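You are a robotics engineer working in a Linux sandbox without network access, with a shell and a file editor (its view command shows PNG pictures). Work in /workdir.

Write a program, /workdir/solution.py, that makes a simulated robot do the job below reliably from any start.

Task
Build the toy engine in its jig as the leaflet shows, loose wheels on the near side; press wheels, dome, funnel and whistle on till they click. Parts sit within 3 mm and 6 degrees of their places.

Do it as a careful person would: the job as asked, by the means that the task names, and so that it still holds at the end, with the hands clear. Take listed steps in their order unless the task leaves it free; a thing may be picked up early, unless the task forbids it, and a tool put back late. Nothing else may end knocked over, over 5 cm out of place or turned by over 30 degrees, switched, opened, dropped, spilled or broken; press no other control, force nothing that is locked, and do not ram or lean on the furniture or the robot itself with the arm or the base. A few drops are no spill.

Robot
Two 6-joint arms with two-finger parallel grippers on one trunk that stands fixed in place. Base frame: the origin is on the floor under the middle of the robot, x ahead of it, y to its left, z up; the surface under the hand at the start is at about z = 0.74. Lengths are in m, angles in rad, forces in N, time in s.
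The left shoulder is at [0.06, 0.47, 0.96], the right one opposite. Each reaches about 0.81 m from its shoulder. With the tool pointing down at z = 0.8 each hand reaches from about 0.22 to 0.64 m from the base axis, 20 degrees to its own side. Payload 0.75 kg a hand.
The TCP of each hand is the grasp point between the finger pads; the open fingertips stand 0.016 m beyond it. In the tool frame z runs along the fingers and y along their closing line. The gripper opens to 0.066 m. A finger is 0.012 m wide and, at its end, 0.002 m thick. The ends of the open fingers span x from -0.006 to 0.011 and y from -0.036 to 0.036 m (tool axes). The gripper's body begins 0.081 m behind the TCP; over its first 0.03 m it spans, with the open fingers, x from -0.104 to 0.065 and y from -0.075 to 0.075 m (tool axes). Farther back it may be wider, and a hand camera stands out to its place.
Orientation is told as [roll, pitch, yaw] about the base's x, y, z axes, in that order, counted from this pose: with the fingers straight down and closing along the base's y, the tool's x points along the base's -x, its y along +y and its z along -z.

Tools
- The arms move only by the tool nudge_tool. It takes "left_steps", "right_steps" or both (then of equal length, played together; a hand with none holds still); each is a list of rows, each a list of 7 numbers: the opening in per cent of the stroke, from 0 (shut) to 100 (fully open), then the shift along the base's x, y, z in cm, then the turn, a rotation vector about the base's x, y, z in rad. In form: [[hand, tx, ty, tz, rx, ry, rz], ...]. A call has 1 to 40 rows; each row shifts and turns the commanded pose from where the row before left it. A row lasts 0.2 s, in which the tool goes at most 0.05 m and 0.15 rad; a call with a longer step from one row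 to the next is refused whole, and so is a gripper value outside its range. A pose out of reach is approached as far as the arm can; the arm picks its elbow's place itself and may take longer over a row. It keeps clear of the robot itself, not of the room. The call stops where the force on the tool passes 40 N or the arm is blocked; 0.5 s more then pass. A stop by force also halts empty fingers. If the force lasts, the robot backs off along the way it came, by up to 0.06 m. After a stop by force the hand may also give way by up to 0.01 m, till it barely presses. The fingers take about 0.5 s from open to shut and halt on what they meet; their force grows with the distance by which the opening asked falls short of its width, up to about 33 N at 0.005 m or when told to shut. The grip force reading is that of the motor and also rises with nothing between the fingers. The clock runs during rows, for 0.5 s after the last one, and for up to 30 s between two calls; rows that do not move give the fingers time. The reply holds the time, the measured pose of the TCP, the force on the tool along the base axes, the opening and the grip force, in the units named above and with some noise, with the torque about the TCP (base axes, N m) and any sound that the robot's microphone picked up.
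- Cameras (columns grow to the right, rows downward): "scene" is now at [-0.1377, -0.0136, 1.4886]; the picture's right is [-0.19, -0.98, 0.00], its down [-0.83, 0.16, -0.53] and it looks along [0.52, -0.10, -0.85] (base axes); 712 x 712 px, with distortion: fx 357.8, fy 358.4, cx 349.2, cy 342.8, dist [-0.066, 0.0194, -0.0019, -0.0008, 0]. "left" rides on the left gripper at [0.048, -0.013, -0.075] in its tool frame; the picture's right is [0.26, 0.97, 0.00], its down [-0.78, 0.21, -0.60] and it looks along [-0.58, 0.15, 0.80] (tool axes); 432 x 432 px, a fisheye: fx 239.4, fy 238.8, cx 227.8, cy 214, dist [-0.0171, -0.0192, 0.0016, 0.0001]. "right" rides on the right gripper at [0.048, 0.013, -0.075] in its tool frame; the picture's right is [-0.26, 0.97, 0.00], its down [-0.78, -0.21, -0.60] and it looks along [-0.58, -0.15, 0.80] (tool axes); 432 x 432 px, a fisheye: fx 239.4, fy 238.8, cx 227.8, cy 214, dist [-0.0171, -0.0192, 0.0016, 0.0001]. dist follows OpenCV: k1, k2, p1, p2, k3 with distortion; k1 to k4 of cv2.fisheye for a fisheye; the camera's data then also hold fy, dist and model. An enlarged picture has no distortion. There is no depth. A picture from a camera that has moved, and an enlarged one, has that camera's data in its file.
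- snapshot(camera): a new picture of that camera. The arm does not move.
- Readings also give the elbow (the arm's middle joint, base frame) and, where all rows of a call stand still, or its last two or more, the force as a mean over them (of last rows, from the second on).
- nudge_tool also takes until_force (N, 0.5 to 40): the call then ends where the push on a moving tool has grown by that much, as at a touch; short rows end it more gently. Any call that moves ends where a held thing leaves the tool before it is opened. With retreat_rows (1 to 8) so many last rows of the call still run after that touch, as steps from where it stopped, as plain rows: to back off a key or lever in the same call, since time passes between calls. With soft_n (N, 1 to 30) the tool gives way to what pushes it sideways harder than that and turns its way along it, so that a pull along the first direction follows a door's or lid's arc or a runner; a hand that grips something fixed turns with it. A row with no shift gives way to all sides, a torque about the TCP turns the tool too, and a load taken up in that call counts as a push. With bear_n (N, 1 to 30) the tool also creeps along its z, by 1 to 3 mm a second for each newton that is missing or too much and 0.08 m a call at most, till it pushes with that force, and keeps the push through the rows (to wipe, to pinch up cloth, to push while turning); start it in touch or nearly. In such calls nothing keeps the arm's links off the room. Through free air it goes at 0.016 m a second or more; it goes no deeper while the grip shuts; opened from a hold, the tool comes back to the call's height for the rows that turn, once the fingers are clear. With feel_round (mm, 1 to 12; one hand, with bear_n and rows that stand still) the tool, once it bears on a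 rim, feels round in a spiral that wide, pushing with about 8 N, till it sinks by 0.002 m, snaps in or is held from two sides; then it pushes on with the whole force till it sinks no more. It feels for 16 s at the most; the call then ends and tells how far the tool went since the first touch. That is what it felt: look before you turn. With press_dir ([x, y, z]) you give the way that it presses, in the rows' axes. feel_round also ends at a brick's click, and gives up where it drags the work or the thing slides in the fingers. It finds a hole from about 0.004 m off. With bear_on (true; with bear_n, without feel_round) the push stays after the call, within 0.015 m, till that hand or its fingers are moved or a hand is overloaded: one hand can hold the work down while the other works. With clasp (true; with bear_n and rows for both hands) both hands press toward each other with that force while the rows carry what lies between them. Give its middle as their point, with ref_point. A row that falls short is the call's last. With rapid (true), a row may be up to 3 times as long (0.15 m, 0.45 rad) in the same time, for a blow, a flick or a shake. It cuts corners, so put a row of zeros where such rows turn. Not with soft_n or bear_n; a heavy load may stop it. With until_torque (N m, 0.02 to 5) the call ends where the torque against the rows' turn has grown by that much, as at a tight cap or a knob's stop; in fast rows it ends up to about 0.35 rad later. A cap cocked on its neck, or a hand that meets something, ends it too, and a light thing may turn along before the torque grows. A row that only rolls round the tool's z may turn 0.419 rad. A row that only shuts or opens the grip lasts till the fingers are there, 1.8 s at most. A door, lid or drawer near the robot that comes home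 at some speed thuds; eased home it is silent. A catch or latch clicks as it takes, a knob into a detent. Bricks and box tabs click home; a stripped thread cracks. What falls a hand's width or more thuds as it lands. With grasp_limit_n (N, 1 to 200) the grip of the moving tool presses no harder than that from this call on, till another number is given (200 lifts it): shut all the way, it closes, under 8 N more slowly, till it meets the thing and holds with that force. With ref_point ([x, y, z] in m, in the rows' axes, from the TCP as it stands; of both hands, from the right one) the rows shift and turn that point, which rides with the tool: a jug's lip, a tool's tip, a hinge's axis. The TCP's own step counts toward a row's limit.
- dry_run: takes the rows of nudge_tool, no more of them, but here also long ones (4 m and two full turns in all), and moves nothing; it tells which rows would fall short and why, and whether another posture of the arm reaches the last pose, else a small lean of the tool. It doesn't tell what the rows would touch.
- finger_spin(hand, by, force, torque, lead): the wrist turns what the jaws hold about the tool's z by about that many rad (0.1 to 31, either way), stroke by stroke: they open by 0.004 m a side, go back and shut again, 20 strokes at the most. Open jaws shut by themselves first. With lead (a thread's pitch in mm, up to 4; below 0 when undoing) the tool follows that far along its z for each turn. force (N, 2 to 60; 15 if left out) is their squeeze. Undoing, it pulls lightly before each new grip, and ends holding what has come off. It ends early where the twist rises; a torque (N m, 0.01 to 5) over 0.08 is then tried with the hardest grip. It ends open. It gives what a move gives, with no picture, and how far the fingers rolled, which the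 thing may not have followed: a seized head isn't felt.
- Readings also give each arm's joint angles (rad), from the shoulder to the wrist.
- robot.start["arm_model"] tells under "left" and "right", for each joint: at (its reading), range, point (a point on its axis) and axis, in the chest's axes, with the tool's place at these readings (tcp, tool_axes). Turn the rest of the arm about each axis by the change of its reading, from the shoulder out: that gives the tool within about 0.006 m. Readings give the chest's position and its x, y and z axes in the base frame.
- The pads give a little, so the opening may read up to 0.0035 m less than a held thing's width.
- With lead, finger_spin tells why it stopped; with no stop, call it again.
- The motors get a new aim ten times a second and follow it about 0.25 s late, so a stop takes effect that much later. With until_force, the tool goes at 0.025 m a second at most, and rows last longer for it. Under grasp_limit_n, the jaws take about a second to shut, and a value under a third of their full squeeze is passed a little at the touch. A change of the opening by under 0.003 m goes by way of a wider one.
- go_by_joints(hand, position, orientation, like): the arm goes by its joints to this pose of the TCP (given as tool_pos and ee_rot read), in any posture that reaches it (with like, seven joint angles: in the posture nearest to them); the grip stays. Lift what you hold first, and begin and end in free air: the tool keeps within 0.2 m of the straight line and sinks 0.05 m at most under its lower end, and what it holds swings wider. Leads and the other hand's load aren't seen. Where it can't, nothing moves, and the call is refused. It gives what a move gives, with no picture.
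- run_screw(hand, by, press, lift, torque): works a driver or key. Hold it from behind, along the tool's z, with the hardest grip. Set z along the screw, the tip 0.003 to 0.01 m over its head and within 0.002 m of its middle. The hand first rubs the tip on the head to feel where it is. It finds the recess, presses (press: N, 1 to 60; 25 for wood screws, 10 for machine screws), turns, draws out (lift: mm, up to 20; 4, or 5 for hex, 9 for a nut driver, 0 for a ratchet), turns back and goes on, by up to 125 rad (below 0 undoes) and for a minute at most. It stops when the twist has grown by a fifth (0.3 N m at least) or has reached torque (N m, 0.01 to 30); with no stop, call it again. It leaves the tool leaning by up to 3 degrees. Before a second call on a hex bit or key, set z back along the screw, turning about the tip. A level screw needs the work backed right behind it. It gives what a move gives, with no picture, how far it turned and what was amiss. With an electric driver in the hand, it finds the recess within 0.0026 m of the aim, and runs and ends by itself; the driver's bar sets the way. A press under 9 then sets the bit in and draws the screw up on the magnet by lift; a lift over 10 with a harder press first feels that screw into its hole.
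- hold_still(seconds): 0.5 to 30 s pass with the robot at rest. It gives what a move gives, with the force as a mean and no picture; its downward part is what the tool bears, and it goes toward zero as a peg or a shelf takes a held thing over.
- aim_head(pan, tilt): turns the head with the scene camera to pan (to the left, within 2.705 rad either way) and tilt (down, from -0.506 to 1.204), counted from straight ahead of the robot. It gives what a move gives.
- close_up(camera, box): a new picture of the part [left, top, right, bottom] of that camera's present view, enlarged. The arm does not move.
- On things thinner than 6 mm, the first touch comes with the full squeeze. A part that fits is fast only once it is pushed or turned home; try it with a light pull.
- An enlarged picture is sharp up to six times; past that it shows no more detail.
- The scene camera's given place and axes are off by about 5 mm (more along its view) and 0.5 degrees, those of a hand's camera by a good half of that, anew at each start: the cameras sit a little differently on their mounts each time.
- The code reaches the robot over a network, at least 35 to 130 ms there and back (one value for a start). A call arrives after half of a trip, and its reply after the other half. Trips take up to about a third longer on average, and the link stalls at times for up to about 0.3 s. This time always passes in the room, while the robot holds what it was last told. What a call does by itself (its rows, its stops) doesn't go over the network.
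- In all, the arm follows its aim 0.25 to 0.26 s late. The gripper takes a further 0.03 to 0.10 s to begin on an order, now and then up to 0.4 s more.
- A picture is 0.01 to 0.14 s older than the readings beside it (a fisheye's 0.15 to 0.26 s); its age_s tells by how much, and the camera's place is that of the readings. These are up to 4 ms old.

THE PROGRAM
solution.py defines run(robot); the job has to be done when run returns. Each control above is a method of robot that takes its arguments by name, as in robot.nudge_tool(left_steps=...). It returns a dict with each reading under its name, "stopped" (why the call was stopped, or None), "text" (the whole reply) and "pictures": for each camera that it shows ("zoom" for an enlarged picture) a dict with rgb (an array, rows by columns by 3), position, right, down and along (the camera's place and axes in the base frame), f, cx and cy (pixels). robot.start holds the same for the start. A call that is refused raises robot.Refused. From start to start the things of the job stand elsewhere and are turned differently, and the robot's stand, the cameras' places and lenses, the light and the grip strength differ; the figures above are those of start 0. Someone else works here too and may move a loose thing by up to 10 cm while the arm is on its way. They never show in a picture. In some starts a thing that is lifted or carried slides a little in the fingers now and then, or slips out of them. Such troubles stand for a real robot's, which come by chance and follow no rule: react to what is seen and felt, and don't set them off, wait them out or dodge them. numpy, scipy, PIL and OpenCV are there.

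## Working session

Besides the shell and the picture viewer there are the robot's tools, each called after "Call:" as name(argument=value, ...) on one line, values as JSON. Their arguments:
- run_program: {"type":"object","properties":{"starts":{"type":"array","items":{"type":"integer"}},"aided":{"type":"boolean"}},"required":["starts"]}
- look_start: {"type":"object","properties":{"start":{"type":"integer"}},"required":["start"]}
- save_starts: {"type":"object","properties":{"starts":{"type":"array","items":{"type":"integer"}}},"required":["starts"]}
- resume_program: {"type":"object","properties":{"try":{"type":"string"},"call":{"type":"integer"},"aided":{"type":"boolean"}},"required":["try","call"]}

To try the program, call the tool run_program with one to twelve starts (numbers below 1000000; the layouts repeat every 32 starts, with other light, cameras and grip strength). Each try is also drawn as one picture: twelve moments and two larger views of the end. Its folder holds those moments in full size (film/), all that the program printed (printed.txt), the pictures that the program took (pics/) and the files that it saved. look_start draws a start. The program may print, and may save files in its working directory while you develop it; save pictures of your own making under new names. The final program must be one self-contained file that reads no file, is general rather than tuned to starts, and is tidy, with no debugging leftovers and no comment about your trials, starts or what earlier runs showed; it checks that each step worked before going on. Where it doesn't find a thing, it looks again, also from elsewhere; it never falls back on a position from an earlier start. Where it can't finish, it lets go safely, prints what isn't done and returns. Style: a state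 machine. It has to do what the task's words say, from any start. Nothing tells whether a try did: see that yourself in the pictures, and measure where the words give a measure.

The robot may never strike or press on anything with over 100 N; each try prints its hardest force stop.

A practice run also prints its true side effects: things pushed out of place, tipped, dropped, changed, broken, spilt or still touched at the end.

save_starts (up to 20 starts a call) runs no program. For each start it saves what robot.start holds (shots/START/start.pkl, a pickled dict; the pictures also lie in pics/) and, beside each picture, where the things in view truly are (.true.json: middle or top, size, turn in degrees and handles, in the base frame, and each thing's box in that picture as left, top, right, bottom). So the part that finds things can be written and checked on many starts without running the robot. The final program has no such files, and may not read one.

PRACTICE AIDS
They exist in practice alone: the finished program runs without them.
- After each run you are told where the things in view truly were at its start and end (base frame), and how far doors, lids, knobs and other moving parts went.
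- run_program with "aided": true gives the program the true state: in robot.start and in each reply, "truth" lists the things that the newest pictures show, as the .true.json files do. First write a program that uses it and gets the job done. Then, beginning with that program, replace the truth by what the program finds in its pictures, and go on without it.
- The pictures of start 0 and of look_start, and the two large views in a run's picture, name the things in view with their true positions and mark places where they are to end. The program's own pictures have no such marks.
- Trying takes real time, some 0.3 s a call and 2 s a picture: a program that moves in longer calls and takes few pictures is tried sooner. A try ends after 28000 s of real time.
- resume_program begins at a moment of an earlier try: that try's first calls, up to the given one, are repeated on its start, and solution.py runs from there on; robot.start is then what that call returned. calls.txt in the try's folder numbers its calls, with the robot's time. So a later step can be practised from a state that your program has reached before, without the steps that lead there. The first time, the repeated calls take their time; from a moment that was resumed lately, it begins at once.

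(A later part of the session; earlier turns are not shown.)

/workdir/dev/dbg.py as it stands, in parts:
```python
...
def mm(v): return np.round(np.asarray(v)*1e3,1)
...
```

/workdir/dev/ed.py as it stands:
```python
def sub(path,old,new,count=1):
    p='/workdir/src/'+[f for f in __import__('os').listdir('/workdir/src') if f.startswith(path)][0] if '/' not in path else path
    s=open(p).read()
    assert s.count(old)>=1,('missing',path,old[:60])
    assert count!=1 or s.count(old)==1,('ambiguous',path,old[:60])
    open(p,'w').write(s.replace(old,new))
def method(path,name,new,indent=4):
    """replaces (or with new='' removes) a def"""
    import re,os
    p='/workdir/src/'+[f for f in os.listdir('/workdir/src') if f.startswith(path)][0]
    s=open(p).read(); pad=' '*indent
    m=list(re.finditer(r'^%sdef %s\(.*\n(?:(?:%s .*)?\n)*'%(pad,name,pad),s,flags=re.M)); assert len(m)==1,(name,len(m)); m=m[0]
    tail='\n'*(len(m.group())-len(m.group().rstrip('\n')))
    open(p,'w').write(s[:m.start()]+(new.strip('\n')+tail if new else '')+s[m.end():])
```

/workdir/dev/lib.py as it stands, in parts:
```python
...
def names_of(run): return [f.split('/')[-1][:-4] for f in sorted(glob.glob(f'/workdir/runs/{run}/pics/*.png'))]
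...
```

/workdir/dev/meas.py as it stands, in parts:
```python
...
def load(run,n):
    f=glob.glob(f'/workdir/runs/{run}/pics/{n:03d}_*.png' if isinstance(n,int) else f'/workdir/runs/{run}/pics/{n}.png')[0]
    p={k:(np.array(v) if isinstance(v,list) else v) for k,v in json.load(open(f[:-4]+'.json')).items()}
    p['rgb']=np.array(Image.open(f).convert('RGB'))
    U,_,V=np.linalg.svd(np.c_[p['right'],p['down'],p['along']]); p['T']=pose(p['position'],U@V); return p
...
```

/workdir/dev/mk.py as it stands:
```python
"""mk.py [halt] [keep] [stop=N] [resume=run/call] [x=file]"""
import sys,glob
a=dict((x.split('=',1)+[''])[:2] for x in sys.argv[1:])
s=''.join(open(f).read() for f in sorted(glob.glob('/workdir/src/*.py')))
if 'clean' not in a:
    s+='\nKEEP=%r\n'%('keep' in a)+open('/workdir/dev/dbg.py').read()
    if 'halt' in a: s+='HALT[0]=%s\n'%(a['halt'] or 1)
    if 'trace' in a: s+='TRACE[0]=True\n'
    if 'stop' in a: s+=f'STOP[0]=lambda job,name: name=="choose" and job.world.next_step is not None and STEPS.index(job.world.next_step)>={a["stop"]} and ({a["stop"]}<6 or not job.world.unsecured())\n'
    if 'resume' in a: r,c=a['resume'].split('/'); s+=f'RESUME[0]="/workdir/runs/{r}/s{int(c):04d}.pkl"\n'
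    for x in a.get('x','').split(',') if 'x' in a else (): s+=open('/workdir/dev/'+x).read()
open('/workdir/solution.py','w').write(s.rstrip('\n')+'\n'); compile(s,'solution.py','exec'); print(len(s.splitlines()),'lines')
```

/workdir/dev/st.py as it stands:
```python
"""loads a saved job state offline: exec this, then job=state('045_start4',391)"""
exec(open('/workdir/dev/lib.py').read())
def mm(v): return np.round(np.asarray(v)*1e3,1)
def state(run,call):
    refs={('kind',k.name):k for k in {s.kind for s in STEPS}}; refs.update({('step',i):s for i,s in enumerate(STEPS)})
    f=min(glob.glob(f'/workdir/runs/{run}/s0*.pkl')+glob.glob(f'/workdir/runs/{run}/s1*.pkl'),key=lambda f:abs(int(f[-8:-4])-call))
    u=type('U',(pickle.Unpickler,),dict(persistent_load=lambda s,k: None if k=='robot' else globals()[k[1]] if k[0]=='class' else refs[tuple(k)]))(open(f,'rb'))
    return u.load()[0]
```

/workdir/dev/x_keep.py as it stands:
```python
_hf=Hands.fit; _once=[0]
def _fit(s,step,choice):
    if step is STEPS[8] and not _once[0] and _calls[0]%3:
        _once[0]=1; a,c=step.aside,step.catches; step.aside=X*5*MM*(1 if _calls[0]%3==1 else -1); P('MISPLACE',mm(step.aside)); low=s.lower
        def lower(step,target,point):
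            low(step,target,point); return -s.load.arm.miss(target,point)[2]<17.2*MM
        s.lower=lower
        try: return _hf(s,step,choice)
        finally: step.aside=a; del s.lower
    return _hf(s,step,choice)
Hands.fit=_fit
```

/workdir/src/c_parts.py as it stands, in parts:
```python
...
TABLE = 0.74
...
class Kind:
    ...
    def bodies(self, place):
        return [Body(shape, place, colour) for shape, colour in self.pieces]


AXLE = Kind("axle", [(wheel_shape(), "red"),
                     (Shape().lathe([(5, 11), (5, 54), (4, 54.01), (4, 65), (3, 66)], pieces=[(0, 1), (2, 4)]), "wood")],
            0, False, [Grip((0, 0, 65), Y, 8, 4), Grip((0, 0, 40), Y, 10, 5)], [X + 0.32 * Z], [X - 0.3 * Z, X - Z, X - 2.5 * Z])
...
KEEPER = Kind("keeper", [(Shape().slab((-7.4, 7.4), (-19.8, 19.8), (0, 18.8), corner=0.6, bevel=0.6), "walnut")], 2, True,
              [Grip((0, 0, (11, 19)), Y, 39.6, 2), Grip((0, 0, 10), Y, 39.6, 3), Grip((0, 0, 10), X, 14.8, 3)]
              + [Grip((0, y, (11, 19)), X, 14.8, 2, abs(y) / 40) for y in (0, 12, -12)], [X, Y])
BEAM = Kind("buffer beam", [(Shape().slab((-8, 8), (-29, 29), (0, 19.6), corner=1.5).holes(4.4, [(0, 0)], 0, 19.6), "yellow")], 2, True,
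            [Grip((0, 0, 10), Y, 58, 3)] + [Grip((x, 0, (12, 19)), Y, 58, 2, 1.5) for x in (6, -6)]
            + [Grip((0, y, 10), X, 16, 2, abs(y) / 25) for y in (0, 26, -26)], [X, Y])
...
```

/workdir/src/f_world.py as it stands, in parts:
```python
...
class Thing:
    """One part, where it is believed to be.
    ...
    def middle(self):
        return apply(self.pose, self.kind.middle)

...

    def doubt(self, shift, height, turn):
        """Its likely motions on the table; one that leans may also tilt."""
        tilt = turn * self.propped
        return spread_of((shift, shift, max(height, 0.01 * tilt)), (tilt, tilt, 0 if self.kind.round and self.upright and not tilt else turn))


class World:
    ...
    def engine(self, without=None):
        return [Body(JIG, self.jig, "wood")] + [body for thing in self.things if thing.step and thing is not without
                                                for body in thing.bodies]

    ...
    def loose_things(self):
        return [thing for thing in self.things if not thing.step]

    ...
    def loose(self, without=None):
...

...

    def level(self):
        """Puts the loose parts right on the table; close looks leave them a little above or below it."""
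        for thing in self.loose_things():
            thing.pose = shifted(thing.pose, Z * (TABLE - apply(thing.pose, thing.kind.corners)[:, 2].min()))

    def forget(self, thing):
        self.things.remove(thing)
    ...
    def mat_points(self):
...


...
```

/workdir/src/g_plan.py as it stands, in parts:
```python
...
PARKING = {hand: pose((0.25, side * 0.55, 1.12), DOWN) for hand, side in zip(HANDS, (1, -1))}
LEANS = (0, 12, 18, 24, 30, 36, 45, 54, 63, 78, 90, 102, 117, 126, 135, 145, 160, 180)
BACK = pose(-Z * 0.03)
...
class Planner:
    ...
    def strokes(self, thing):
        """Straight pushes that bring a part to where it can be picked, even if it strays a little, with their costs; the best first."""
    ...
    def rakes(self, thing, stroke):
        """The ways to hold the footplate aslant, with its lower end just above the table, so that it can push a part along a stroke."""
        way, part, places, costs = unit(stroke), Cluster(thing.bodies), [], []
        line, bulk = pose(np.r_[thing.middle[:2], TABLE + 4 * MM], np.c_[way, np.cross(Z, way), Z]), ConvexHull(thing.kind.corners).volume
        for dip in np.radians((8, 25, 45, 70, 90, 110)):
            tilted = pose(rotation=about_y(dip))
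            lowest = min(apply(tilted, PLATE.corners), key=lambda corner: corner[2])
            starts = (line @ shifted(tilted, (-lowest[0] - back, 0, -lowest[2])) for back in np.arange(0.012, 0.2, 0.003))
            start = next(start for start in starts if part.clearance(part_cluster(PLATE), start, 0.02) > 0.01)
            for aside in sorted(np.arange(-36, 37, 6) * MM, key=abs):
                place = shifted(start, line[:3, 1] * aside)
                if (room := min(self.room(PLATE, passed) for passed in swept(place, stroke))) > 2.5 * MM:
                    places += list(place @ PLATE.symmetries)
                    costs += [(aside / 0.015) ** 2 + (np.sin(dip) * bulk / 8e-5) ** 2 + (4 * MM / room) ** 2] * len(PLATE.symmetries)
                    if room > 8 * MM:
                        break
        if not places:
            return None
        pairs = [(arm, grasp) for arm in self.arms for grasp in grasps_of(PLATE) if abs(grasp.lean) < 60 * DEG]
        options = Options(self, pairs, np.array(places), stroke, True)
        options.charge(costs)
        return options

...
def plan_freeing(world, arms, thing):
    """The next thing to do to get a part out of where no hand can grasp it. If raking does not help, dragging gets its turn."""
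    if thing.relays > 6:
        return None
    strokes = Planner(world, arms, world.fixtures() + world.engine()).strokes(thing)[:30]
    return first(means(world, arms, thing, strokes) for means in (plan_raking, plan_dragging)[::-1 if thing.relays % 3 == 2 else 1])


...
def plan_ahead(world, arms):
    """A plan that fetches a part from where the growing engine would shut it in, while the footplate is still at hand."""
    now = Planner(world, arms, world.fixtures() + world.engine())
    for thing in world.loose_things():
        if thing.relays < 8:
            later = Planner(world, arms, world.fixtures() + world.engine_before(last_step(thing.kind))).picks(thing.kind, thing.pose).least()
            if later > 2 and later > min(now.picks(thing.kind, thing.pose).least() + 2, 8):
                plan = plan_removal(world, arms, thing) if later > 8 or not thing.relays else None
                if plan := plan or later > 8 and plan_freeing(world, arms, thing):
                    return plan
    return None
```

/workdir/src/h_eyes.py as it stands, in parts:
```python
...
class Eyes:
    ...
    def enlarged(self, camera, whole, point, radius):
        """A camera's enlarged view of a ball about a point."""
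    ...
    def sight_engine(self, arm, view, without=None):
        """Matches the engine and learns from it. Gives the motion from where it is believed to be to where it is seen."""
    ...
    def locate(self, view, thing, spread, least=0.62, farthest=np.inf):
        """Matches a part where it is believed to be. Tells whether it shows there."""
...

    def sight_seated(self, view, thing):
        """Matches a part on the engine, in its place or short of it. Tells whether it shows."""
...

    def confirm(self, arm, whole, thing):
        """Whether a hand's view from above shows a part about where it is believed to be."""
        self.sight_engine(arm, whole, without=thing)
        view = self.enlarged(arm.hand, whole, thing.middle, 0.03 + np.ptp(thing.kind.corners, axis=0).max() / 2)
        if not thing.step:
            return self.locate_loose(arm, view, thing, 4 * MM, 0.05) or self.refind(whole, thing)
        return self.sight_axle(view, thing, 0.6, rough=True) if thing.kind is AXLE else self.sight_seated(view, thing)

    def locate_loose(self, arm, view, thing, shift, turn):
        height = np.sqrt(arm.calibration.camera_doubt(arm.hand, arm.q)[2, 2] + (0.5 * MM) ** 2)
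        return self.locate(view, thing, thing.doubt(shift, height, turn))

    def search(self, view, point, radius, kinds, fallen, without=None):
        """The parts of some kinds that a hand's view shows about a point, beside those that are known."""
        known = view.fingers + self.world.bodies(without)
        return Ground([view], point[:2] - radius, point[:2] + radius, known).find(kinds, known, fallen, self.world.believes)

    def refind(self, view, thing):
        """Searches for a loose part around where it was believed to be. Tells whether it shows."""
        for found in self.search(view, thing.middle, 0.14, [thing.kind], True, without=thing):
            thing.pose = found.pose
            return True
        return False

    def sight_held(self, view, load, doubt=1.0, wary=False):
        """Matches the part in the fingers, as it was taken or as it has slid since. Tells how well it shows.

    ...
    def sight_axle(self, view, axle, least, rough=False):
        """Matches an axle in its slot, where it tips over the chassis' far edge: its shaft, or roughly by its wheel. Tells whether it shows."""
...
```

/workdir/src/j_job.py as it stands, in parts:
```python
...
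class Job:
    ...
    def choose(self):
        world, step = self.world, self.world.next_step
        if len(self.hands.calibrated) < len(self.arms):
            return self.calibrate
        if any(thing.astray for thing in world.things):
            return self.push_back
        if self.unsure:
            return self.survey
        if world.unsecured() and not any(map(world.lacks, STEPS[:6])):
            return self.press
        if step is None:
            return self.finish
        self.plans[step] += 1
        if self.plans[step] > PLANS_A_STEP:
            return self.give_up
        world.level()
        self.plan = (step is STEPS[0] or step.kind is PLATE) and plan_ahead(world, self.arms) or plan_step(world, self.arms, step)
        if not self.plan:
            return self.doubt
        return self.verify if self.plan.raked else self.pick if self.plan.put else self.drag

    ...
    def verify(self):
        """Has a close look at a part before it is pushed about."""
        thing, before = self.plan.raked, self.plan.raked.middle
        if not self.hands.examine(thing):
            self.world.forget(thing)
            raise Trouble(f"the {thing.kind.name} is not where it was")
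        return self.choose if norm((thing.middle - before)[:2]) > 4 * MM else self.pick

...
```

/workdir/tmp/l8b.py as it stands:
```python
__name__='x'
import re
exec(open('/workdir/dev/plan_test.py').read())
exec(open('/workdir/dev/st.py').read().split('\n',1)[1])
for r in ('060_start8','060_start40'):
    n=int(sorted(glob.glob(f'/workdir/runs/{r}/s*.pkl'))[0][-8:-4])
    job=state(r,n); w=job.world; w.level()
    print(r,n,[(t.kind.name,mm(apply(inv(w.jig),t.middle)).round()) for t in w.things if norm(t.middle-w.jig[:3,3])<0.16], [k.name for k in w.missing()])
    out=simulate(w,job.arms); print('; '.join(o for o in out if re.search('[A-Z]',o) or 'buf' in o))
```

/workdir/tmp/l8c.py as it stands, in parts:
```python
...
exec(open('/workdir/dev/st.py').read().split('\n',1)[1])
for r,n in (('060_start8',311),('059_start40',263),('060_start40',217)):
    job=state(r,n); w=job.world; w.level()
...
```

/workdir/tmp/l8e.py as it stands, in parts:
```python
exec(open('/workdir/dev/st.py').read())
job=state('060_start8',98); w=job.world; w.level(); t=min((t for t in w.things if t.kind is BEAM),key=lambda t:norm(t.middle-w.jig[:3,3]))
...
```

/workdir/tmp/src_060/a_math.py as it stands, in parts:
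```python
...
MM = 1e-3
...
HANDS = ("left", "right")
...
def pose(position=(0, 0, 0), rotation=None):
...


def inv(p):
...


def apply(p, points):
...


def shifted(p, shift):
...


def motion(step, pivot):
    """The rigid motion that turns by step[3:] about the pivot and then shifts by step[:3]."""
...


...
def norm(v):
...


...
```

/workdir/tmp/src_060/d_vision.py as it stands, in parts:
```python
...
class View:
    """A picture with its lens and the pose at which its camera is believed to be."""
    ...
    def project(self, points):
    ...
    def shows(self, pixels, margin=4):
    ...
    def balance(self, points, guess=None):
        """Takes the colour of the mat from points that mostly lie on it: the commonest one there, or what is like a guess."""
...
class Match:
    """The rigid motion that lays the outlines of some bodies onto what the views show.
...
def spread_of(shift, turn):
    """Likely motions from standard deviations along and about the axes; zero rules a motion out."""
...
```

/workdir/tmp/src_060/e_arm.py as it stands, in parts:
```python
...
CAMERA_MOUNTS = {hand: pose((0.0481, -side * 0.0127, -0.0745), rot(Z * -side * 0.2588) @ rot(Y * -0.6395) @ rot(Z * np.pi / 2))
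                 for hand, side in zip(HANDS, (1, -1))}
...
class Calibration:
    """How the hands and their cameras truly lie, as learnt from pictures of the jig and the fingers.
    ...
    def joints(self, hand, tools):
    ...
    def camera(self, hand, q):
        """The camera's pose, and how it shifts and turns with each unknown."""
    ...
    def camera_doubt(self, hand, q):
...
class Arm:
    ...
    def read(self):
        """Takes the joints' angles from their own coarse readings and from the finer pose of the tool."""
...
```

```bash
cd /workdir; sed -i 's/^LEANS = (0, 12, 18, 24,/LEANS = (0, 12, 24,/' src/g_plan.py; cat > tmp/e.py <<'E'
exec(open('/workdir/dev/ed.py').read())
sub('c','Y, 58, 2, 1.5) for x in (6, -6)]','Y, 58, 2, 3) for x in (7.5, -7.5)]')
sub('g','(aside / 0.015) ** 2 +','(aside / 0.015) ** 2 + 8 * (abs(aside) > 0.027) +')
E
python3 tmp/e.py; (python3 tmp/l8b.py > tmp/a.txt & Q=1 python3 dev/plan_test.py 1 25 27 > tmp/b.txt; wait); cat tmp/a.txt tmp/b.txt; grep -E 'PLAN.*(RAKE|DRAG|buffer)|DRAGGED' runs/060_start33/o.txt runs/060_start57/o.txt runs/060_start59/o.txt runs/05[56]_start{1,25,27,33,57}/o.txt 2>/dev/null| cut -c6-230
```

```text
060_start8 98 [('footplate', array([-118.,  -40.,    5.])), ('wheel', array([137.,  54.,   6.])), ('buffer beam', array([27., 38., 10.]))] []
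foo r30>60 0.4+17.0 RAKE buffer beam [  20. -103.] dip 90 51s; kee l0>0 0.0+0.0 REL; buf l24>24 0.3+0.7; buf r12>12 2.5+0.1
060_start40 100 [('footplate', array([-118.,  -40.,    5.])), ('wheel', array([137.,  54.,   6.])), ('buffer beam', array([27., 38., 10.]))] []
foo r30>60 0.4+17.0 RAKE buffer beam [  21. -103.] dip 90 52s; kee l0>0 0.0+0.0 REL; buf l24>24 0.3+0.7; buf r12>12 2.5+0.1
{'axle': 48, 'wheel': 32, 'keeper': 126, 'buffer beam': 126, 'footplate': 131, 'boiler': 283, 'smokebox': 84, 'cab': 64, 'roof': 32, 'dome': 32, 'funnel': 54, 'whistle': 32} 1.3s
1 [ 0.53 -0.01] 35s rel 5 ahead 1 clear 0 whe l43>43 3.7+1.1 AHEAD; foo l45>65 2.0+4.6 RAKE buffer beam [ 1. 80.] dip 70 24s
25 [0.48 0.  ] 62s rel 2 ahead 2 clear 2 foo r24>66 1.8+2.5 RAKE roof [ -21. -103.] dip 90 46s; roo r17>17 2.2+0.2 AHEAD 5s; buf l36>36 4.4+2.4 AHEAD; whi l12>12 0.1+0.1 CLEAR; foo r12>12 0.1+0.2 CLEAR
27 [0.48 0.  ] 35s rel 2 ahead 2 clear 1 foo r45>45 1.4+1.6 RAKE roof [45. 66.] dip 90 22s; roo l36>36 1.8+0.7 AHEAD; kee l29>29 1.1+0.5 AHEAD; smo r0>0 0.0+0.0 CLEAR
060_start33/o.txt: 230 PLAN s113 [the axle at +52 mm] buffer beam at [590.  44.] left lean 48 cost 5.9 DRAG [ 28. 127.] 4s
060_start33/o.txt: 260   DRAGGED True buffer beam touch [ 0. 17. 10.] stroke [ 28. 127.] hand [ 27. 127.   1.] [('fer beam', [0.588, 0.051, 0.75], 0, 180.0)] [('fer beam', [0.588, 0.051, 0.75], 0, 180.0)]
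060_start33/o.txt: 297 PLAN s150 [the axle at +52 mm] buffer beam at [589.  43.] left lean 48 cost 6.4 DRAG [ 28. 127.] 3s
060_start33/o.txt: 330   DRAGGED True buffer beam touch [-4. 18. 10.] stroke [ 28. 127.] hand [ 28. 128.   0.] [('fer beam', [0.588, 0.051, 0.75], 0, 180.0)] [('fer beam', [0.588, 0.051, 0.75], 0, 180.0)]
060_start33/o.txt: 365 PLAN s187 [the axle at +52 mm] footplate at [419. -52.] right lean 45>65 w 58.0 cost 1.5+4.1 RAKE buffer beam [17. 78.] 28s
060_start33/o.txt: 484 PLAN s246 [the axle at +52 mm] buffer beam at [609. 115.] left lean 25>25 w 16.0 cost 1.6+1.2 to [311. -32.] 1s
060_start33/o.txt:1493 PLAN s1097 [the buffer beam at +110 mm] buffer beam at [316. -35.] left lean 12>12 w 58.0 cost 0.1+0.2 FIT 0s
060_start33/o.txt:1555 PLAN s1146 [the buffer beam at -110 mm] buffer beam at [446. 271.] left lean 0>0 w 16.0 cost 0.1+0.0 to [331.  68.] 0s
060_start33/o.txt:1590 PLAN s1173 [the buffer beam at -110 mm] buffer beam at [331.  67.] right lean 12>12 w 58.0 cost 0.1+0.2 FIT 0s
060_start57/o.txt: 168 PLAN s81 [the axle at +52 mm] roof at [575. -16.] right lean 32 cost 6.1 DRAG [ 21. -51.] 27s
060_start57/o.txt: 207   DRAGGED True roof touch [7. 0. 5.] stroke [ 21. -51.] hand [ 20. -50.  -0.] [('cab roof', [0.572, -0.021, 0.745], 0, -47.0)] [('cab roof', [0.584, -0.051, 0.745], 0, -47.0)]
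060_start57/o.txt: 269 PLAN s139 [the axle at +52 mm] buffer beam at [568.  66.] left lean 45>45 w 58.0 cost 4.4+1.1 to [642. 154.] 1s
060_start57/o.txt:1566 PLAN s1134 [the buffer beam at +110 mm] buffer beam at [336. 312.] left lean 30>30 w 58.0 cost 0.4+0.5 FIT 0s
060_start57/o.txt:1627 PLAN s1182 [the buffer beam at -110 mm] buffer beam at [645. 154.] left lean 30>30 w 58.0 cost 0.7+0.4 to [ 342. -121.] 0s
060_start57/o.txt:1667 PLAN s1209 [the buffer beam at -110 mm] buffer beam at [ 343. -124.] right lean 0>0 w 58.0 cost 0.1+0.0 FIT 0s
060_start59/o.txt: 160 PLAN s81 [the axle at +52 mm] roof at [573. -20.] right lean 32 cost 5.2 DRAG [ 30. -46.] 7s
060_start59/o.txt: 194   DRAGGED True roof touch [7. 0. 5.] stroke [ 30. -46.] hand [ 30. -44.   1.] [('cab roof', [0.569, -0.024, 0.745], 0, 173.0)] [('cab roof', [0.583, -0.044, 0.745], 0, 172.0)]
060_start59/o.txt: 274 PLAN s146 [the axle at +52 mm] keeper at [535. -10.] right lean 48 cost 5.5 DRAG [ 58. -88.] 21s
060_start59/o.txt: 321   DRAGGED True keeper touch [-0.  0.  9.] stroke [ 58. -88.] hand [ 58. -86.  -0.] [('t keeper', [0.532, -0.013, 0.749], 0, -74.0)] [('t keeper', [0.532, -0.012, 0.749], 0, -74.0)]
060_start59/o.txt: 335 PLAN s180 [the axle at +52 mm] keeper at [536.  -7.] right lean 48 cost 4.5 DRAG [ 40. -97.] 15s
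060_start59/o.txt: 372   DRAGGED True keeper touch [-0.  0.  9.] stroke [ 40. -97.] hand [ 39. -98.  -1.] [('t keeper', [0.532, -0.012, 0.749], 0, -74.0)] [('t keeper', [0.532, -0.012, 0.749], 0, -74.0)]
060_start59/o.txt: 399 PLAN s211 [the axle at +52 mm] footplate at [ 295. -276.] right lean 36>54 w 58.0 cost 0.8+3.6 RAKE keeper [40. 97.] 58s
060_start59/o.txt:1760 PLAN s1256 [the keeper at -52 mm] keeper at [200. 576.] left lean 32 cost 3.1 DRAG [ 31. 152.] 6s
060_start59/o.txt:2319 PLAN s1556 [the keeper at -52 mm] keeper at [212. 514.] left lean 40 cost 3.0 DRAG [80. -0.] 3s
055_start25/o.txt: 332 PLAN s166 [the axle at +52 mm] buffer beam at [571.  60.] left lean 37>37 w 58.0 cost 3.7+0.8 to [267.  24.] 3s
055_start25/o.txt: 461 PLAN s231 [the axle at +52 mm] buffer beam at [611. -37.] right lean 30>30 w 16.0 cost 3.1+1.5 to [ 607. -451.] 1s
055_start25/o.txt:1826 PLAN s1366 [the buffer beam at +110 mm] buffer beam at [341. 299.] left lean 30>30 w 58.0 cost 0.4+0.5 FIT 0s
055_start25/o.txt:1883 PLAN s1414 [the buffer beam at -110 mm] buffer beam at [ 617. -448.] right lean 0>0 w 58.0 cost 0.0+0.0 FIT 0s
055_start27/o.txt:1277 PLAN s1030 [the buffer beam at +110 mm] buffer beam at [372.  38.] left lean 12>12 w 58.0 cost 0.2+0.1 FIT 0s
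055_start27/o.txt:1339 PLAN s1080 [the buffer beam at -110 mm] buffer beam at [599. 251.] left lean 12>12 w 16.0 cost 0.1+0.1 to [331. -42.] 0s
055_start27/o.txt:1377 PLAN s1110 [the buffer beam at -110 mm] buffer beam at [330. -41.] right lean 0>0 w 58.0 cost 0.0+0.0 FIT 0s
056_start33/o.txt: 542 PLAN s248 [the axle at +52 mm] buffer beam at [608. 116.] left lean 25>25 w 16.0 cost 1.5+1.2 to [311. -57.] 6s
056_start57/o.txt: 312 PLAN s145 [the axle at +52 mm] buffer beam at [568.  66.] left lean 20>20 w 16.0 cost 2.9+0.9 to [262. -71.] 20s
056_start57/o.txt:1348 PLAN s952 [the buffer beam at +110 mm] buffer beam at [336. 312.] left lean 30>30 w 58.0 cost 0.4+0.5 FIT 0s
056_start57/o.txt:1412 PLAN s1002 [the buffer beam at -110 mm] buffer beam at [262. -71.] right lean 0>0 w 58.0 cost 0.1+0.0 FIT 0s
```

```bash
cd /workdir; cat > tmp/e.py <<'E'
exec(open('/workdir/dev/ed.py').read())
sub('g','.strokes(thing)[:30]','.strokes(thing)[:50]')
sub('j','norm((thing.middle - before)[:2]) > 4 * MM','norm((thing.middle - before)[:2]) > 1.5 * MM')
sub('h','''            return self.locate_loose(arm, view, thing, 4 * MM, 0.05) or self.refind(whole, thing)''',
'''            return (self.locate_loose(arm, view, thing, 4 * MM, 0.05, 0.8) or
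                    self.refind(whole, thing) | self.locate_loose(arm, view, thing, 4 * MM, 0.05))''')
method('h','locate_loose','''
    def locate_loose(self, arm, view, thing, shift, turn, least=0.62):
        height = np.sqrt(arm.calibration.camera_doubt(arm.hand, arm.q)[2, 2] + (0.5 * MM) ** 2)
        return self.locate(view, thing, thing.doubt(shift, height, turn), least)
''')
E
python3 tmp/e.py; grep -B1 -h 'examine [a-z]* *[a-z]* True' runs/06*/o.txt runs/059*/o.txt runs/056*/o.txt | grep locate | cut -c1-100 | awk '{print $3,$4,$5,$6,$7,$8,$9,$10,$11}' | sed 's/v[0-9]* //' | head -70 | column -c 200
```

```text
bash: column: command not found
```

```bash
cd /workdir; grep -B1 -h -E 'examine (buffer beam|[a-z]+) True' runs/06*/o.txt runs/059*/o.txt runs/056*/o.txt | grep locate | sed -E 's/.*locate ([a-z]{3}).* v[0-9]+ ([0-9.]+)\/.*/\1 \2/' | sort | uniq -c | awk '{printf "%s %s x%s; ",$2,$3,$1}'; echo; sed -i 's/job=state(r,n); w=job.world; w.level()/job=state(r,n); w=job.world; w.level(); t=min((t for t in w.things if t.kind is BEAM),key=lambda t:norm(t.middle-w.jig[:3,3])); t.pose=shifted(t.pose,X*MM*(1.5 if n==98 else 2.5))/' tmp/l8b.py; python3 tmp/l8b.py; grep -A4 'VERIFY' runs/060_start8/o.txt | head -8 | cut -c1-150;  grep -A3 'DRAG call' runs/060_start{8,40}/o.txt runs/059_start8/o.txt -m1 | cut -c1-150
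```

```text
axl 0.98 x1; axl 0.99 x8; buf 0.65 x1; buf 0.71 x1; buf 0.72 x1; buf 0.82 x1; buf 0.87 x1; buf 0.91 x5; buf 0.92 x13; buf 0.93 x1; buf 0.94 x3; buf 0.95 x1; buf 0.97 x5; buf 0.98 x4; buf 0.99 x9; buf 1.00 x5; dom 1.00 x2; foo 0.79 x1; foo 0.89 x1; foo 0.95 x2; foo 0.96 x3; foo 0.97 x2; foo 0.98 x3; foo 0.99 x7; foo 1.00 x9; kee 0.82 x1; kee 0.96 x1; roo 0.83 x1; roo 0.84 x1; roo 0.90 x3; roo 0.91 x1; roo 0.92 x2; roo 0.93 x1; roo 0.95 x4; whe 0.99 x1; whe 1.00 x1; 
060_start8 98 [('footplate', array([-118.,  -40.,    5.])), ('wheel', array([137.,  54.,   6.])), ('buffer beam', array([28., 38., 10.]))] []
foo r30>60 0.4+6.1 RAKE buffer beam [ -0. -80.] dip 90 51s; buf r12>12 4.5+1.6 AHEAD 4s; kee l0>0 0.0+0.0 REL; buf l24>24 0.3+0.7; buf r0>0 0.0+0.0
060_start40 100 [('footplate', array([-118.,  -40.,    5.])), ('wheel', array([137.,  54.,   6.])), ('buffer beam', array([30., 38., 10.]))] []
foo r30>60 0.4+5.5 RAKE buffer beam [  0. -80.] dip 90 52s; buf r12>12 4.2+1.6 AHEAD; kee l0>0 0.0+0.0 REL; buf l24>24 0.3+0.7; buf r0>0 0.0+0.0
 316 VERIFY call 162 real 423
 357   engine v51 0.96/145 [-0.3 -0.3  0.3]
 357   locate buffer beam v52 0.92/81 True [-0.7 -3.1  4.2  0.  -0.  -5.6]
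 357   examine buffer beam True
 357 PLAN s167 [the axle at +52 mm] footplate at [316. -93.] right lean 24>46 w 58.0 cost 0.3+9.6 RAKE buffer beam [ 21. 103.] 52s
 357 VERIFY call 167 real 496
 385   engine v53 0.98/141 [0.  0.  0.4]
 385   locate buffer beam v54 0.92/80 True [ 0.4  0.3  4.7 -0.  -0.   0.8]
runs/060_start8/o.txt: 192 DRAG call 98 real 231
runs/060_start8/o.txt- 227   locate buffer beam v29 1.00/32 True [-0.   1.3 -0.3 -0.   0.  -4.7]
runs/060_start8/o.txt- 229   locate buffer beam v30 1.00/21 True [-0.   0.2  0.  -0.  -0.  -1.6]
runs/060_start8/o.txt- 234   settle n 4 [-0.7 -0.7 -0.5  2.7  3.  -3.8]
--
runs/060_start40/o.txt: 196 DRAG call 100 real 233
runs/060_start40/o.txt- 232   locate buffer beam v29 0.97/37 True [ 0.3  0.8 -0.4 -0.   0.  -6.6]
runs/060_start40/o.txt- 235   locate buffer beam v30 0.99/23 True [-0.3  0.1 -0.3 -0.   0.   1.2]
runs/060_start40/o.txt- 236   settle n 1 [ 0.3 -0.8  1.1  0.1 -2.7  5.5]
--
runs/059_start8/o.txt: 189 DRAG call 98 real 199
runs/059_start8/o.txt- 221   locate buffer beam v29 1.00/35 True [ 0.4  0.5 -0.4 -0.  -0.  -8. ]
runs/059_start8/o.txt-      f106 pads [39.2 15.1 38. ] lag [-1.2 -0.4 -1.9] dq [-2.  6. -3.  6.  6. -8.] sides [ 1  1  1  1 -1 -1] F [-2.5, -1.1, 1.6]
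runs/059_start8/o.txt- 224   locate buffer beam v30 0.94/25 True [-0.1  0.1 -0.1 -0.  -0.  -1.9]
```

```bash
cd /workdir; awk '$1>=296 && $1<=316' runs/060_start8/o.txt | cut -c1-170; ls runs/060_start8 | head -5; ls runs/060_start8/pics | sed -n '40,50p' | tr '\n' ' '; sed -n '/^class Match/,$p' src/d_vision.py
```

```text
 296   DRAGGED True buffer beam touch [ 6. -0.  8.] stroke [ 58. -88.] hand [ 55. -88.   2.] [('fer beam', [0.46, -0.018, 0.75], 0, 177.0)] [('fer beam', [0.459, -0.022, 
 296 SURVEY call 148 real 332
 307   engine v42 0.89/139 [-0.3 -0.4  0.1]
 307   locate buffer beam v43 0.00/134 False [0. 0. 0. 0. 0. 0.]
 307   search v42 [('buffer beam', array([461., -23., 748.]))]
 307   examine buffer beam True
 316   survey missing [] fallen [('buffer beam', array([461., -23., 748.]))]
 316 PLAN s162 [the axle at +52 mm] footplate at [316. -93.] right lean 24>46 w 58.0 cost 0.3+8.8 RAKE buffer beam [ 21. 103.] 63s
 316 VERIFY call 162 real 423
calls.txt
film
film.png
o.txt
pics
060_left.png 066_left.json 066_left.png 072_left.json 072_left.png 077_left.json 077_left.png 082_left.json 082_left.png 087_left.json 087_left.png class Match:
    """The rigid motion that lays the outlines of some bodies onto what the views show.

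    The columns of spread are the likely motions about the pivot, one standard deviation each.
    Rims lead the match, unless it is plain: then all edges count, as for wood in front of wood."""

    def __init__(self, views, bodies, hiders, pivot, spread, plain=False):
        self.views, self.bodies, self.hiders, self.plain = views, bodies, hiders, plain
        self.pivot, self.spread = np.asarray(pivot, float), spread
        self.amounts = np.zeros(spread.shape[1])
        self.information = np.eye(spread.shape[1])
        self.score, self.count = 0.0, 0
        outlines = self.outlines()
        if sum(self.leading(outline).sum() for outline in outlines) >= 8:
            if self.search(outlines):
                outlines = self.outlines()
            self.refine(outlines, 7, (1.5, 1.2) if plain else (3.0, 2.5, 2.0, 1.5))
            self.refine(self.outlines(), 4, (1.5, 1.2, 1.0, 0.8, 0.8))

    @property
    def motion(self):
        return motion(self.spread @ self.amounts, self.pivot)

    @property
    def covariance(self):
        return self.spread @ np.linalg.inv(self.information) @ self.spread.T

    def outlines(self):
        return [Outline(view, self.bodies, self.hiders, self.motion, 2.0 if self.plain else 4.0) for view in self.views]

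    def leading(self, outline):
        return outline.rim | self.plain

    def search(self, outlines):
        """Tries many motions against the blurred colours, narrowing in on the best."""
        random, size = np.random.default_rng(0), len(self.amounts)
        doubt, searched = np.eye(size), False
        for _ in range(9):
            parts = []
            for outline in outlines:
                rims = np.flatnonzero(self.leading(outline))
                rims = rims[::len(rims) // 160 + 1]
                parts.append([outline, rims] + [column[rims] for column in outline.linearise(self.motion, self.pivot, self.spread)])
            width = np.median(np.concatenate([np.linalg.norm(part[4] @ doubt, axis=(1, 2)) for part in parts]))
            if width < (0.8 if self.plain else 2.0):
                break
            blur = float(2 ** np.clip(np.floor(np.log2(width / 3)), 0, 3))
            tries = random.standard_normal((900, size)) @ doubt.T * 1.2
            merit = -0.004 * ((self.amounts + tries) ** 2).sum(1)
            for outline, rims, pixels, normals, speeds in parts:
                contrast = outline.contrast(pixels[:, None] + np.einsum("nik,tk->nti", speeds, tries), normals[:, None], blur, rims)
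                merit += contrast.sum(0) / sum(len(part[1]) for part in parts)
            best = tries[np.argsort(-merit)[:25]]
            centre = best[:8].mean(0)
            doubt = np.linalg.cholesky((best - centre).T @ (best - centre) / len(best) + 0.04 * doubt @ doubt.T)
            self.amounts, searched = self.amounts + centre, True
        return searched

    def refine(self, outlines, reach, widths):
        """Draws the outline to the nearest suitable edges, with a narrowing tolerance in pixels."""
        rows = []
        for outline in outlines:
            pixels, normals, speeds = outline.linearise(self.motion, self.pivot, self.spread)
            rows.append((np.einsum("ni,nik->nk", normals, speeds), *outline.edges(pixels, normals, reach), self.leading(outline)))
        slopes, offsets, strengths, rim = (np.concatenate(column) for column in zip(*rows))
        if not rim.any():
            return
        start = self.amounts
        for width in widths:
            misses = offsets - (slopes @ (self.amounts - start))[:, None]
            pulls = strengths * np.exp(-0.5 * (misses / width) ** 2)
            total = pulls.sum(1)
            weights = total / (total + 0.12) * np.where(rim, 1, 0.6)
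            trust = weights / (0.5 * width) ** 2 / max(1, weights.sum() / 60)
            self.information = slopes.T @ (slopes * trust[:, None]) + np.eye(len(start))
            pull = slopes.T @ (trust * (pulls * misses).sum(1) / (total + 1e-9)) - self.amounts
            self.amounts = self.amounts + np.linalg.solve(self.information, pull)
        found = (strengths * np.exp(-0.5 * (misses / 1.2) ** 2)).max(1)
        self.score, self.count = float(np.minimum(found[rim] / 0.35, 1).mean()), int(rim.sum())


def spread_of(shift, turn):
    """Likely motions from standard deviations along and about the axes; zero rules a motion out."""
    sizes = np.r_[np.broadcast_to(shift, 3), np.broadcast_to(turn, 3)]
    return np.diag(sizes)[:, sizes > 0]
```

```bash
cd /workdir; cat dev/lib.py | cut -c1-200; sed -n '/^class View/,/def project/p' src/d_vision.py; ls runs/060_start8/pics | grep -E '^(15|16|30|31)' | grep png | tr '\n' ' '; grep -h -E 'VERIFY call' runs/0{56,59,60}*/o.txt | wc -l
```

```text
import os; os.environ['OMP_NUM_THREADS']='1'; os.environ['OPENBLAS_NUM_THREADS']='1'
import glob,json,pickle,time,sys
from PIL import Image
for _f in sorted(glob.glob('/workdir/src/*.py')): exec(compile(open(_f).read(),_f,'exec'))
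np.set_printoptions(precision=2,suppress=True,linewidth=170)
def load(run,n):
    f=glob.glob(f'/workdir/runs/{run}/pics/{n:03d}_*.png' if isinstance(n,int) else f'/workdir/runs/{run}/pics/{n}.png')[0]
    p=json.load(open(f[:-4]+'.json')); p['rgb']=np.array(Image.open(f).convert('RGB')); return p
def names_of(run): return [f.split('/')[-1][:-4] for f in sorted(glob.glob(f'/workdir/runs/{run}/pics/*.png'))]
def tile(ims,cols,out='/workdir/tmp/m.png'):
    while len(ims)%cols: ims=ims+[ims[0]*0]
    Image.fromarray(np.vstack([np.hstack(ims[i:i+cols]) for i in range(0,len(ims),cols)])).save(out)
def dots(im,uv,col,s=1,r=12):
    for u,w in uv: cv2.circle(im,(int(((u+.5)*s-.5)*16),int(((w+.5)*s-.5)*16)),r,col,-1,cv2.LINE_AA,4)
KINDS=list(dict.fromkeys(s.kind for s in STEPS))
def kind_of(name): return next((k for k in KINDS[::-1] if name.endswith(k.name)),None)
def truth(st):
    d={}
    for f in sorted(glob.glob(f'/workdir/shots/{st}/pics/*.true.json')):
        for t in json.load(open(f))['things']: d[t['name'],tuple(t['centre'])]=t
    return list(d.values())
def overlay(v,rgb,bodies,s=1,hiders=(),im=None,col=(0,255,0)):
    if im is None: im=cv2.resize(rgb,None,fx=s,fy=s,interpolation=cv2.INTER_CUBIC)
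    o=Outline(v,bodies,list(hiders),np.eye(4),spacing=4/s); dots(im,v.project(o.points),col,s,11); return im
def hand_views(run,ns):
    out=[]
    for n in ns:
        d=pickle.load(open(f'/workdir/runs/{run}/v{n:03d}.pkl','rb')); v=View(d['picture']); v.pose=d['pose']; v.mat=d['mat']; v.rgb=np.asarray(d['picture']['rgb'])
        w=World(d['jig']); w.leaflet=d['leaflet']
        for nm,p,f in d['things']: t=Thing(kind_of(nm),p); t.fitted=f; w.things.append(t)
        v.fingers=finger_bodies(d['tool'],d['gap']); v.world=w; v.tool=d['tool']; v.gap=d['gap']; v.n=n; out.append(v)
    return out
def register(v,s=.004,a=.02):
    m=Match([v],v.world.engine(),v.fingers+v.world.loose(),v.eye,spread_of(s,a)); v.pose=inv(m.motion)@v.pose; v.fingers=finger_bodies(inv(m.motion)@v.tool,v.gap); return m.score
def mm(v): return np.round(np.asarray(v)*1e3,1)
class View:
    """A picture with its lens and the pose at which its camera is believed to be."""

    def __init__(self, picture):
        left, _, right = np.linalg.svd(np.c_[picture["right"], picture["down"], picture["along"]])
        self.pose = self.given = pose(picture["position"], left @ right)
        self.image = cv2.GaussianBlur(np.asarray(picture["rgb"], np.float32), (0, 0), 0.7)
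        self.size = np.array(self.image.shape[1::-1])
        self.focal = np.array([picture["f"], picture.get("fy", picture["f"])])
        self.centre = np.array([picture["cx"], picture["cy"]])
        self.fisheye = picture.get("model") == "fisheye"
        self.dist = np.asarray(picture.get("dist", np.zeros(5)), float)
        self.mat, self.codes, self.chances, self.fingers = MAT, None, {}, []

    def ride(self, arm):
        """Takes the camera's pose, and the fingers in front of it, from an arm."""
        self.pose, self.fingers = arm.calibration.camera(arm.hand, arm.q)[0], finger_bodies(arm.tool, arm.gap)

    @property
    def eye(self):
        return self.pose[:3, 3]

    def project(self, points):
1501_right.png 1504_right.png 1510_right.png 1515_right.png 1516_zoom.png 1520_right.png 1521_zoom.png 1524_right.png 1525_zoom.png 1528_right.png 1529_zoom.png 152_scene.png 1532_right.png 1533_zoom.png 1536_right.png 1537_zoom.png 153_zoom.png 1540_right.png 1541_zoom.png 1544_right.png 1545_zoom.png 154_zoom.png 1552_right.png 1557_right.png 155_zoom.png 1560_right.png 1566_right.png 156_zoom.png 1571_right.png 1572_zoom.png 1576_right.png 1577_zoom.png 157_zoom.png 1580_right.png 1581_zoom.png 1584_right.png 1585_zoom.png 1588_right.png 1589_zoom.png 158_zoom.png 1592_right.png 1593_zoom.png 1596_right.png 1597_zoom.png 1604_right.png 1609_right.png 1631_right.png 164_right.png 1653_right.png 1678_right.png 167_right.png 302_right.png 303_zoom.png 308_right.png 311_right.png 31
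```

```bash
cd /workdir; cat > tmp/rs.py <<'E'
exec(open('/workdir/dev/st.py').read())
import re
for r in ('060_start8','060_start40','059_start8','059_start40','060_start33','060_start59'):
    names=sorted(names_of(r),key=lambda n:int(n.split('_')[0])); sts=[int(f[-8:-4]) for f in sorted(glob.glob(f'/workdir/runs/{r}/s*.pkl'))]
    done=0
    for a,b in zip(names,names[1:]):
        n=int(a.split('_')[0])
        if n>420 or done>=4 or not (b.endswith('zoom') and a.split('_')[1] in HANDS and int(b.split('_')[0])==n+1): continue
        later=[s for s in sts if s>n]
        if not later: continue
        job=state(r,later[0]); w=job.world; w.level(); hand=a.split('_')[1]
        whole=View(load(r,a)); whole.balance(w.mat_points(),np.median(job.eyes.mats[hand],0)); z=View(load(r,b))
        arm=job.arms[HANDS.index(hand)]
        q=Calibration(w.jig[:3,3]).joints(hand,whole.given@inv(CAMERA_MOUNTS[hand])); whole.pose=arm.calibration.camera(hand,q)[0]
        for s_,a_ in ((.006,.03),(.002,.008)):
            m=Match([whole],w.engine(),w.loose(),whole.eye,spread_of(s_,a_)); whole.pose=inv(m.motion)@whole.pose
        if m.score<.75: continue
        z.pose=whole.pose@inv(whole.given)@z.pose; z.mat=whole.mat
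        ts=[t for t in w.loose_things() if t.kind in (BEAM,KEEPER) and z.shows(z.project(t.middle),60)]
        for t in ts:
            out=[]
            for turn in (0,1):
                p=t.pose@motion(np.r_[0,0,0,Y*turn*np.pi/2],t.kind.middle); p=shifted(p,Z*(TABLE-apply(p,t.kind.corners)[:,2].min())); u=Thing(t.kind,p)
                for h in (0,.7*MM):
                    m=Match([z],u.bodies,w.bodies(t),u.middle,u.doubt(4*MM,h,.05)); out.append('%s %.2f dz %4.1f'%('up  ' if u.upright else 'side',m.score,1e3*(apply(m.motion,u.middle)-u.middle)[2]))
            print(r,n,t.kind.name[:4],' | '.join(sorted(out,key=lambda s:s[:2])),flush=True); done+=1
E
python3 tmp/rs.py
```

```text
060_start8 195 buff side 0.82 dz  0.0 | side 0.90 dz  4.2 | up   0.88 dz  0.0 | up   0.89 dz -0.5
060_start8 200 buff side 0.81 dz  0.0 | side 0.91 dz  4.5 | up   0.90 dz  0.0 | up   0.90 dz -0.2
060_start8 206 buff side 0.81 dz  0.0 | side 0.91 dz  4.2 | up   0.89 dz  0.0 | up   0.89 dz -0.4
060_start8 212 buff side 0.81 dz  0.0 | side 0.92 dz  4.6 | up   0.90 dz  0.0 | up   0.90 dz -0.0
059_start8 231 buff side 0.69 dz  0.0 | side 0.70 dz  2.1 | up   0.97 dz  0.0 | up   0.97 dz  0.7
059_start8 276 buff side 0.50 dz  0.0 | side 0.49 dz  2.4 | up   0.97 dz  0.0 | up   0.96 dz  0.7
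059_start40 235 buff side 0.94 dz  0.0 | side 0.52 dz  0.1 | up   0.93 dz  0.0 | up   0.93 dz  0.1
060_start33 198 buff side 0.00 dz  0.0 | side 0.00 dz  0.0 | up   0.00 dz  0.0 | up   0.00 dz  0.0
```

```bash
cd /workdir; python3 - <<'E'
s=open('tmp/rs.py').read()
s=s.replace("n>420 or done>=4 or","n>900 or (r=='060_start8' and 196<n<300) or").replace("if m.score<.75: continue","if m.score<.6: continue")
s=s.replace("""            for h in (0,.7*MM):""","""            for h in (0,):""").replace("out.append('%s %.2f dz %4.1f'%('up  ' if u.upright else 'side',m.score,1e3*(apply(m.motion,u.middle)-u.middle)[2]))","u.pose=m.motion@u.pose; m2=Match([z],u.bodies,w.bodies(t),u.middle,u.doubt(.5*MM,.3*MM,.01),plain=True); out.append('%s %.2f plain %.2f'%('up  ' if u.upright else 'side',m.score,m2.score))").replace("print(r,n,t.kind.name[:4],","print(r,n,t.kind.name[:4],mm(t.middle[:2]).round(),")
open('tmp/rs2.py','w').write(s)
E
python3 tmp/rs2.py
```

```text
060_start8 195 buff [460. -26.] side 0.82 plain 0.58 | up   0.88 plain 0.73
060_start8 415 buff [ 467. -118.] side 0.80 plain 0.57 | up   0.91 plain 0.84
060_start8 475 buff [ 470. -121.] side 0.69 plain 0.50 | up   0.93 plain 0.87
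060_start8 510 buff [ 514. -119.] side 0.00 plain 0.00 | up   0.00 plain 0.00
060_start8 531 buff [ 514. -119.] side 0.00 plain 0.00 | up   0.00 plain 0.00
060_start8 560 buff [ 514. -119.] side 1.00 plain 0.89 | up   0.55 plain 0.39
059_start8 231 buff [467. -16.] side 0.69 plain 0.66 | up   0.97 plain 0.95
059_start8 276 buff [484. -16.] side 0.50 plain 0.40 | up   0.97 plain 0.94
059_start40 235 buff [466.  16.] side 0.94 plain 0.61 | up   0.93 plain 0.92
060_start33 198 buff [609. 115.] side 0.00 plain 0.00 | up   0.00 plain 0.00
```

```bash
cd /workdir; cat > tmp/e.py <<'E'
exec(open('/workdir/dev/ed.py').read())
method('h','locate_loose','''
    def locate_loose(self, arm, view, thing, shift, turn):
        height = np.sqrt(arm.calibration.camera_doubt(arm.hand, arm.q)[2, 2] + (0.5 * MM) ** 2)
        return self.locate(view, thing, thing.doubt(shift, height, turn))
''')
method('h','confirm','''
    def confirm(self, arm, whole, thing):
        """Whether a hand's view from above shows a part about where it is believed to be."""
        def close():
            return self.enlarged(arm.hand, whole, thing.middle, 0.03 + np.ptp(thing.kind.corners, axis=0).max() / 2)

        self.sight_engine(arm, whole, without=thing)
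        if thing.step:
            return self.sight_axle(close(), thing, 0.6, rough=True) if thing.kind is AXLE else self.sight_seated(close(), thing)
        shows = self.locate_loose(arm, close(), thing, 4 * MM, 0.05) or self.refind(whole, thing)
        if shows and thing.kind in (KEEPER, BEAM) and not thing.propped:
            self.tell_side(close(), thing)
        return shows

    def tell_side(self, view, thing):
        """A block has much the same outline on each of its long sides; its inner edges tell on which it lies."""
        options, hiders = [], view.fingers + self.world.bodies(thing)
        for turn in (0, np.pi / 2):
            rolled = Thing(thing.kind, thing.pose @ motion(np.r_[0, 0, 0, Y * turn], thing.kind.middle))
            rolled.level()
            for doubts, plain in (((4 * MM, 0, 0.05), False), ((0.5 * MM, 0.3 * MM, 0.01), True)):
                match = Match([view], rolled.bodies, hiders, rolled.middle, rolled.doubt(*doubts), plain)
                rolled.pose = match.motion @ rolled.pose
            options.append((match.score + 0.06 * rolled.upright, rolled.pose))
        thing.pose = max([(0.7, thing.pose)] + options, key=lambda option: option[0])[1]
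''')
sub('f','''    def level(self):
        """Puts the loose parts right on the table; close looks leave them a little above or below it."""
        for thing in self.loose_things():
            thing.pose = shifted(thing.pose, Z * (TABLE - apply(thing.pose, thing.kind.corners)[:, 2].min()))

''','')
sub('f','''    def doubt(self, shift, height, turn):''','''    def level(self):
        """Puts it right on the table; close looks leave it a little above or below."""
        self.pose = shifted(self.pose, Z * (TABLE - apply(self.pose, self.kind.corners)[:, 2].min()))

    def doubt(self, shift, height, turn):''')
sub('j','''        world.level()
''','''        for thing in world.loose_things():
            thing.level()
''')
E
python3 tmp/e.py; echo "World.level=lambda w:[t.level() for t in w.loose_things()]" >> dev/lib.py
python3 - <<'E'
s=open('/workdir/tmp/rs2.py').read()
s=s[:s.index("            out=[]")]+"            u=Thing(t.kind,t.pose); w.things[w.things.index(t)]=u; job.eyes.tell_side(z,u); print(r,n,t.upright,u.upright,mm(u.middle-t.middle))\n"
open('/workdir/tmp/rs3.py','w').write(s)
E
python3 tmp/rs3.py; python3 -m pyflakes --version 2>/dev/null; grep -n 'level()' src/*.py; cat dev/x3.py | cut -c1-200; cat dev/sum.sh
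```

```text
060_start8 195 False True [ 1.7 -0.1  1.5]
060_start8 415 False True [-3.  -1.3  1.7]
060_start8 475 False True [-4.9  0.8  1.8]
060_start8 510 False False [0. 0. 0.]
060_start8 531 False False [0. 0. 0.]
060_start8 560 False False [0.6 0.4 0.1]
059_start8 231 True True [0.6 0.4 0.4]
059_start8 276 True True [-15.8  -0.3   0.4]
059_start40 235 True True [ -2.4 -24.4   0.2]
060_start33 198 True True [0. 0. 0.]
src/h_eyes.py:156:            rolled.level()
src/j_job.py:62:            thing.level()
def AXS():
    j=_J[0]; out=[]
    for y in SLOTS:
        p=apply(j.world.jig,(0,y*MM,.033)); t=[x for x in j.link.readings['truth'] if 'axle' in x['name'] and norm(np.array(x['centre'])-p)<.028 and x['tilt']>60]
        out+=['%d/%d/%d'%(round(x['centre'][0]*1e3)%100,round(x['centre'][2]*1e3)-773,x['tilt']) for x in t[:1]] or ['-']
    return ' '.join(out)
_ax=['']; _lc2=Link.call
def _call2(self,control,**a):
    r=_lc2(self,control,**a); j=_J[0]
    if j and j.world.jig is not None and j.world.next_step in STEPS[:7] and 'truth' in j.link.readings:
        s=AXS()
        if s!=_ax[0]: _ax[0]=s; P('AX #%d'%_calls[0],s,[f.name for f in traceback.extract_stack() if f.name in vars(Hands) or f.name in('advance','settle','glide','set_gap','bear')][-3:])
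    return r
Link.call=_call2
_ra=Hands.rest_axle
def rest_axle(s,level):
    arm=s.load.arm; c=_calls[0]; _ra(s,level)
    P('RELEASE',arm.hand[0],_calls[0]-c,mm(apply(arm.tool,PADS)-apply(level,PADS)),'lag',mm(apply(arm.calibration.tool(arm.hand,arm.goal),PADS)-apply(arm.tool,PADS)),AXS())
Hands.rest_axle=rest_axle
#!/bin/bash
for d in /workdir/runs/$1_start*; do echo "== $(basename $d): $(grep -c 'INSPECT' $d/o.txt) fits; $(grep 'END' $d/o.txt | sed 's/  */ /g')"; grep -E 'TROUBLE|Traceback|Error|engine is built' $d/o.txt | sed 's/  */ /g' | cut -c1-200 | head -${2:-8}; done
```

```bash
cd /workdir; cp -r src tmp/src_061; python3 dev/mk.py halt=12 x=x_keep.py && python3 -c "
import ast,builtins,sys
src=open('solution.py').read(); ns={}; import os; os.chdir('/tmp'); exec(compile(src,'s','exec'),ns)
t=ast.parse(src); names={n.id for n in ast.walk(t) if isinstance(n,ast.Name) and isinstance(n.ctx,ast.Load)}; bound={n.id for n in ast.walk(t) if isinstance(n,ast.Name) and not isinstance(n.ctx,ast.Load)}|{a.arg for a in ast.walk(t) if isinstance(a,ast.arg)}|{n.name for n in ast.walk(t) if isinstance(n,(ast.FunctionDef,ast.ExceptHandler))}
print(names-bound-set(ns)-set(dir(builtins)))"
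```

```text
2896 lines
set()
```

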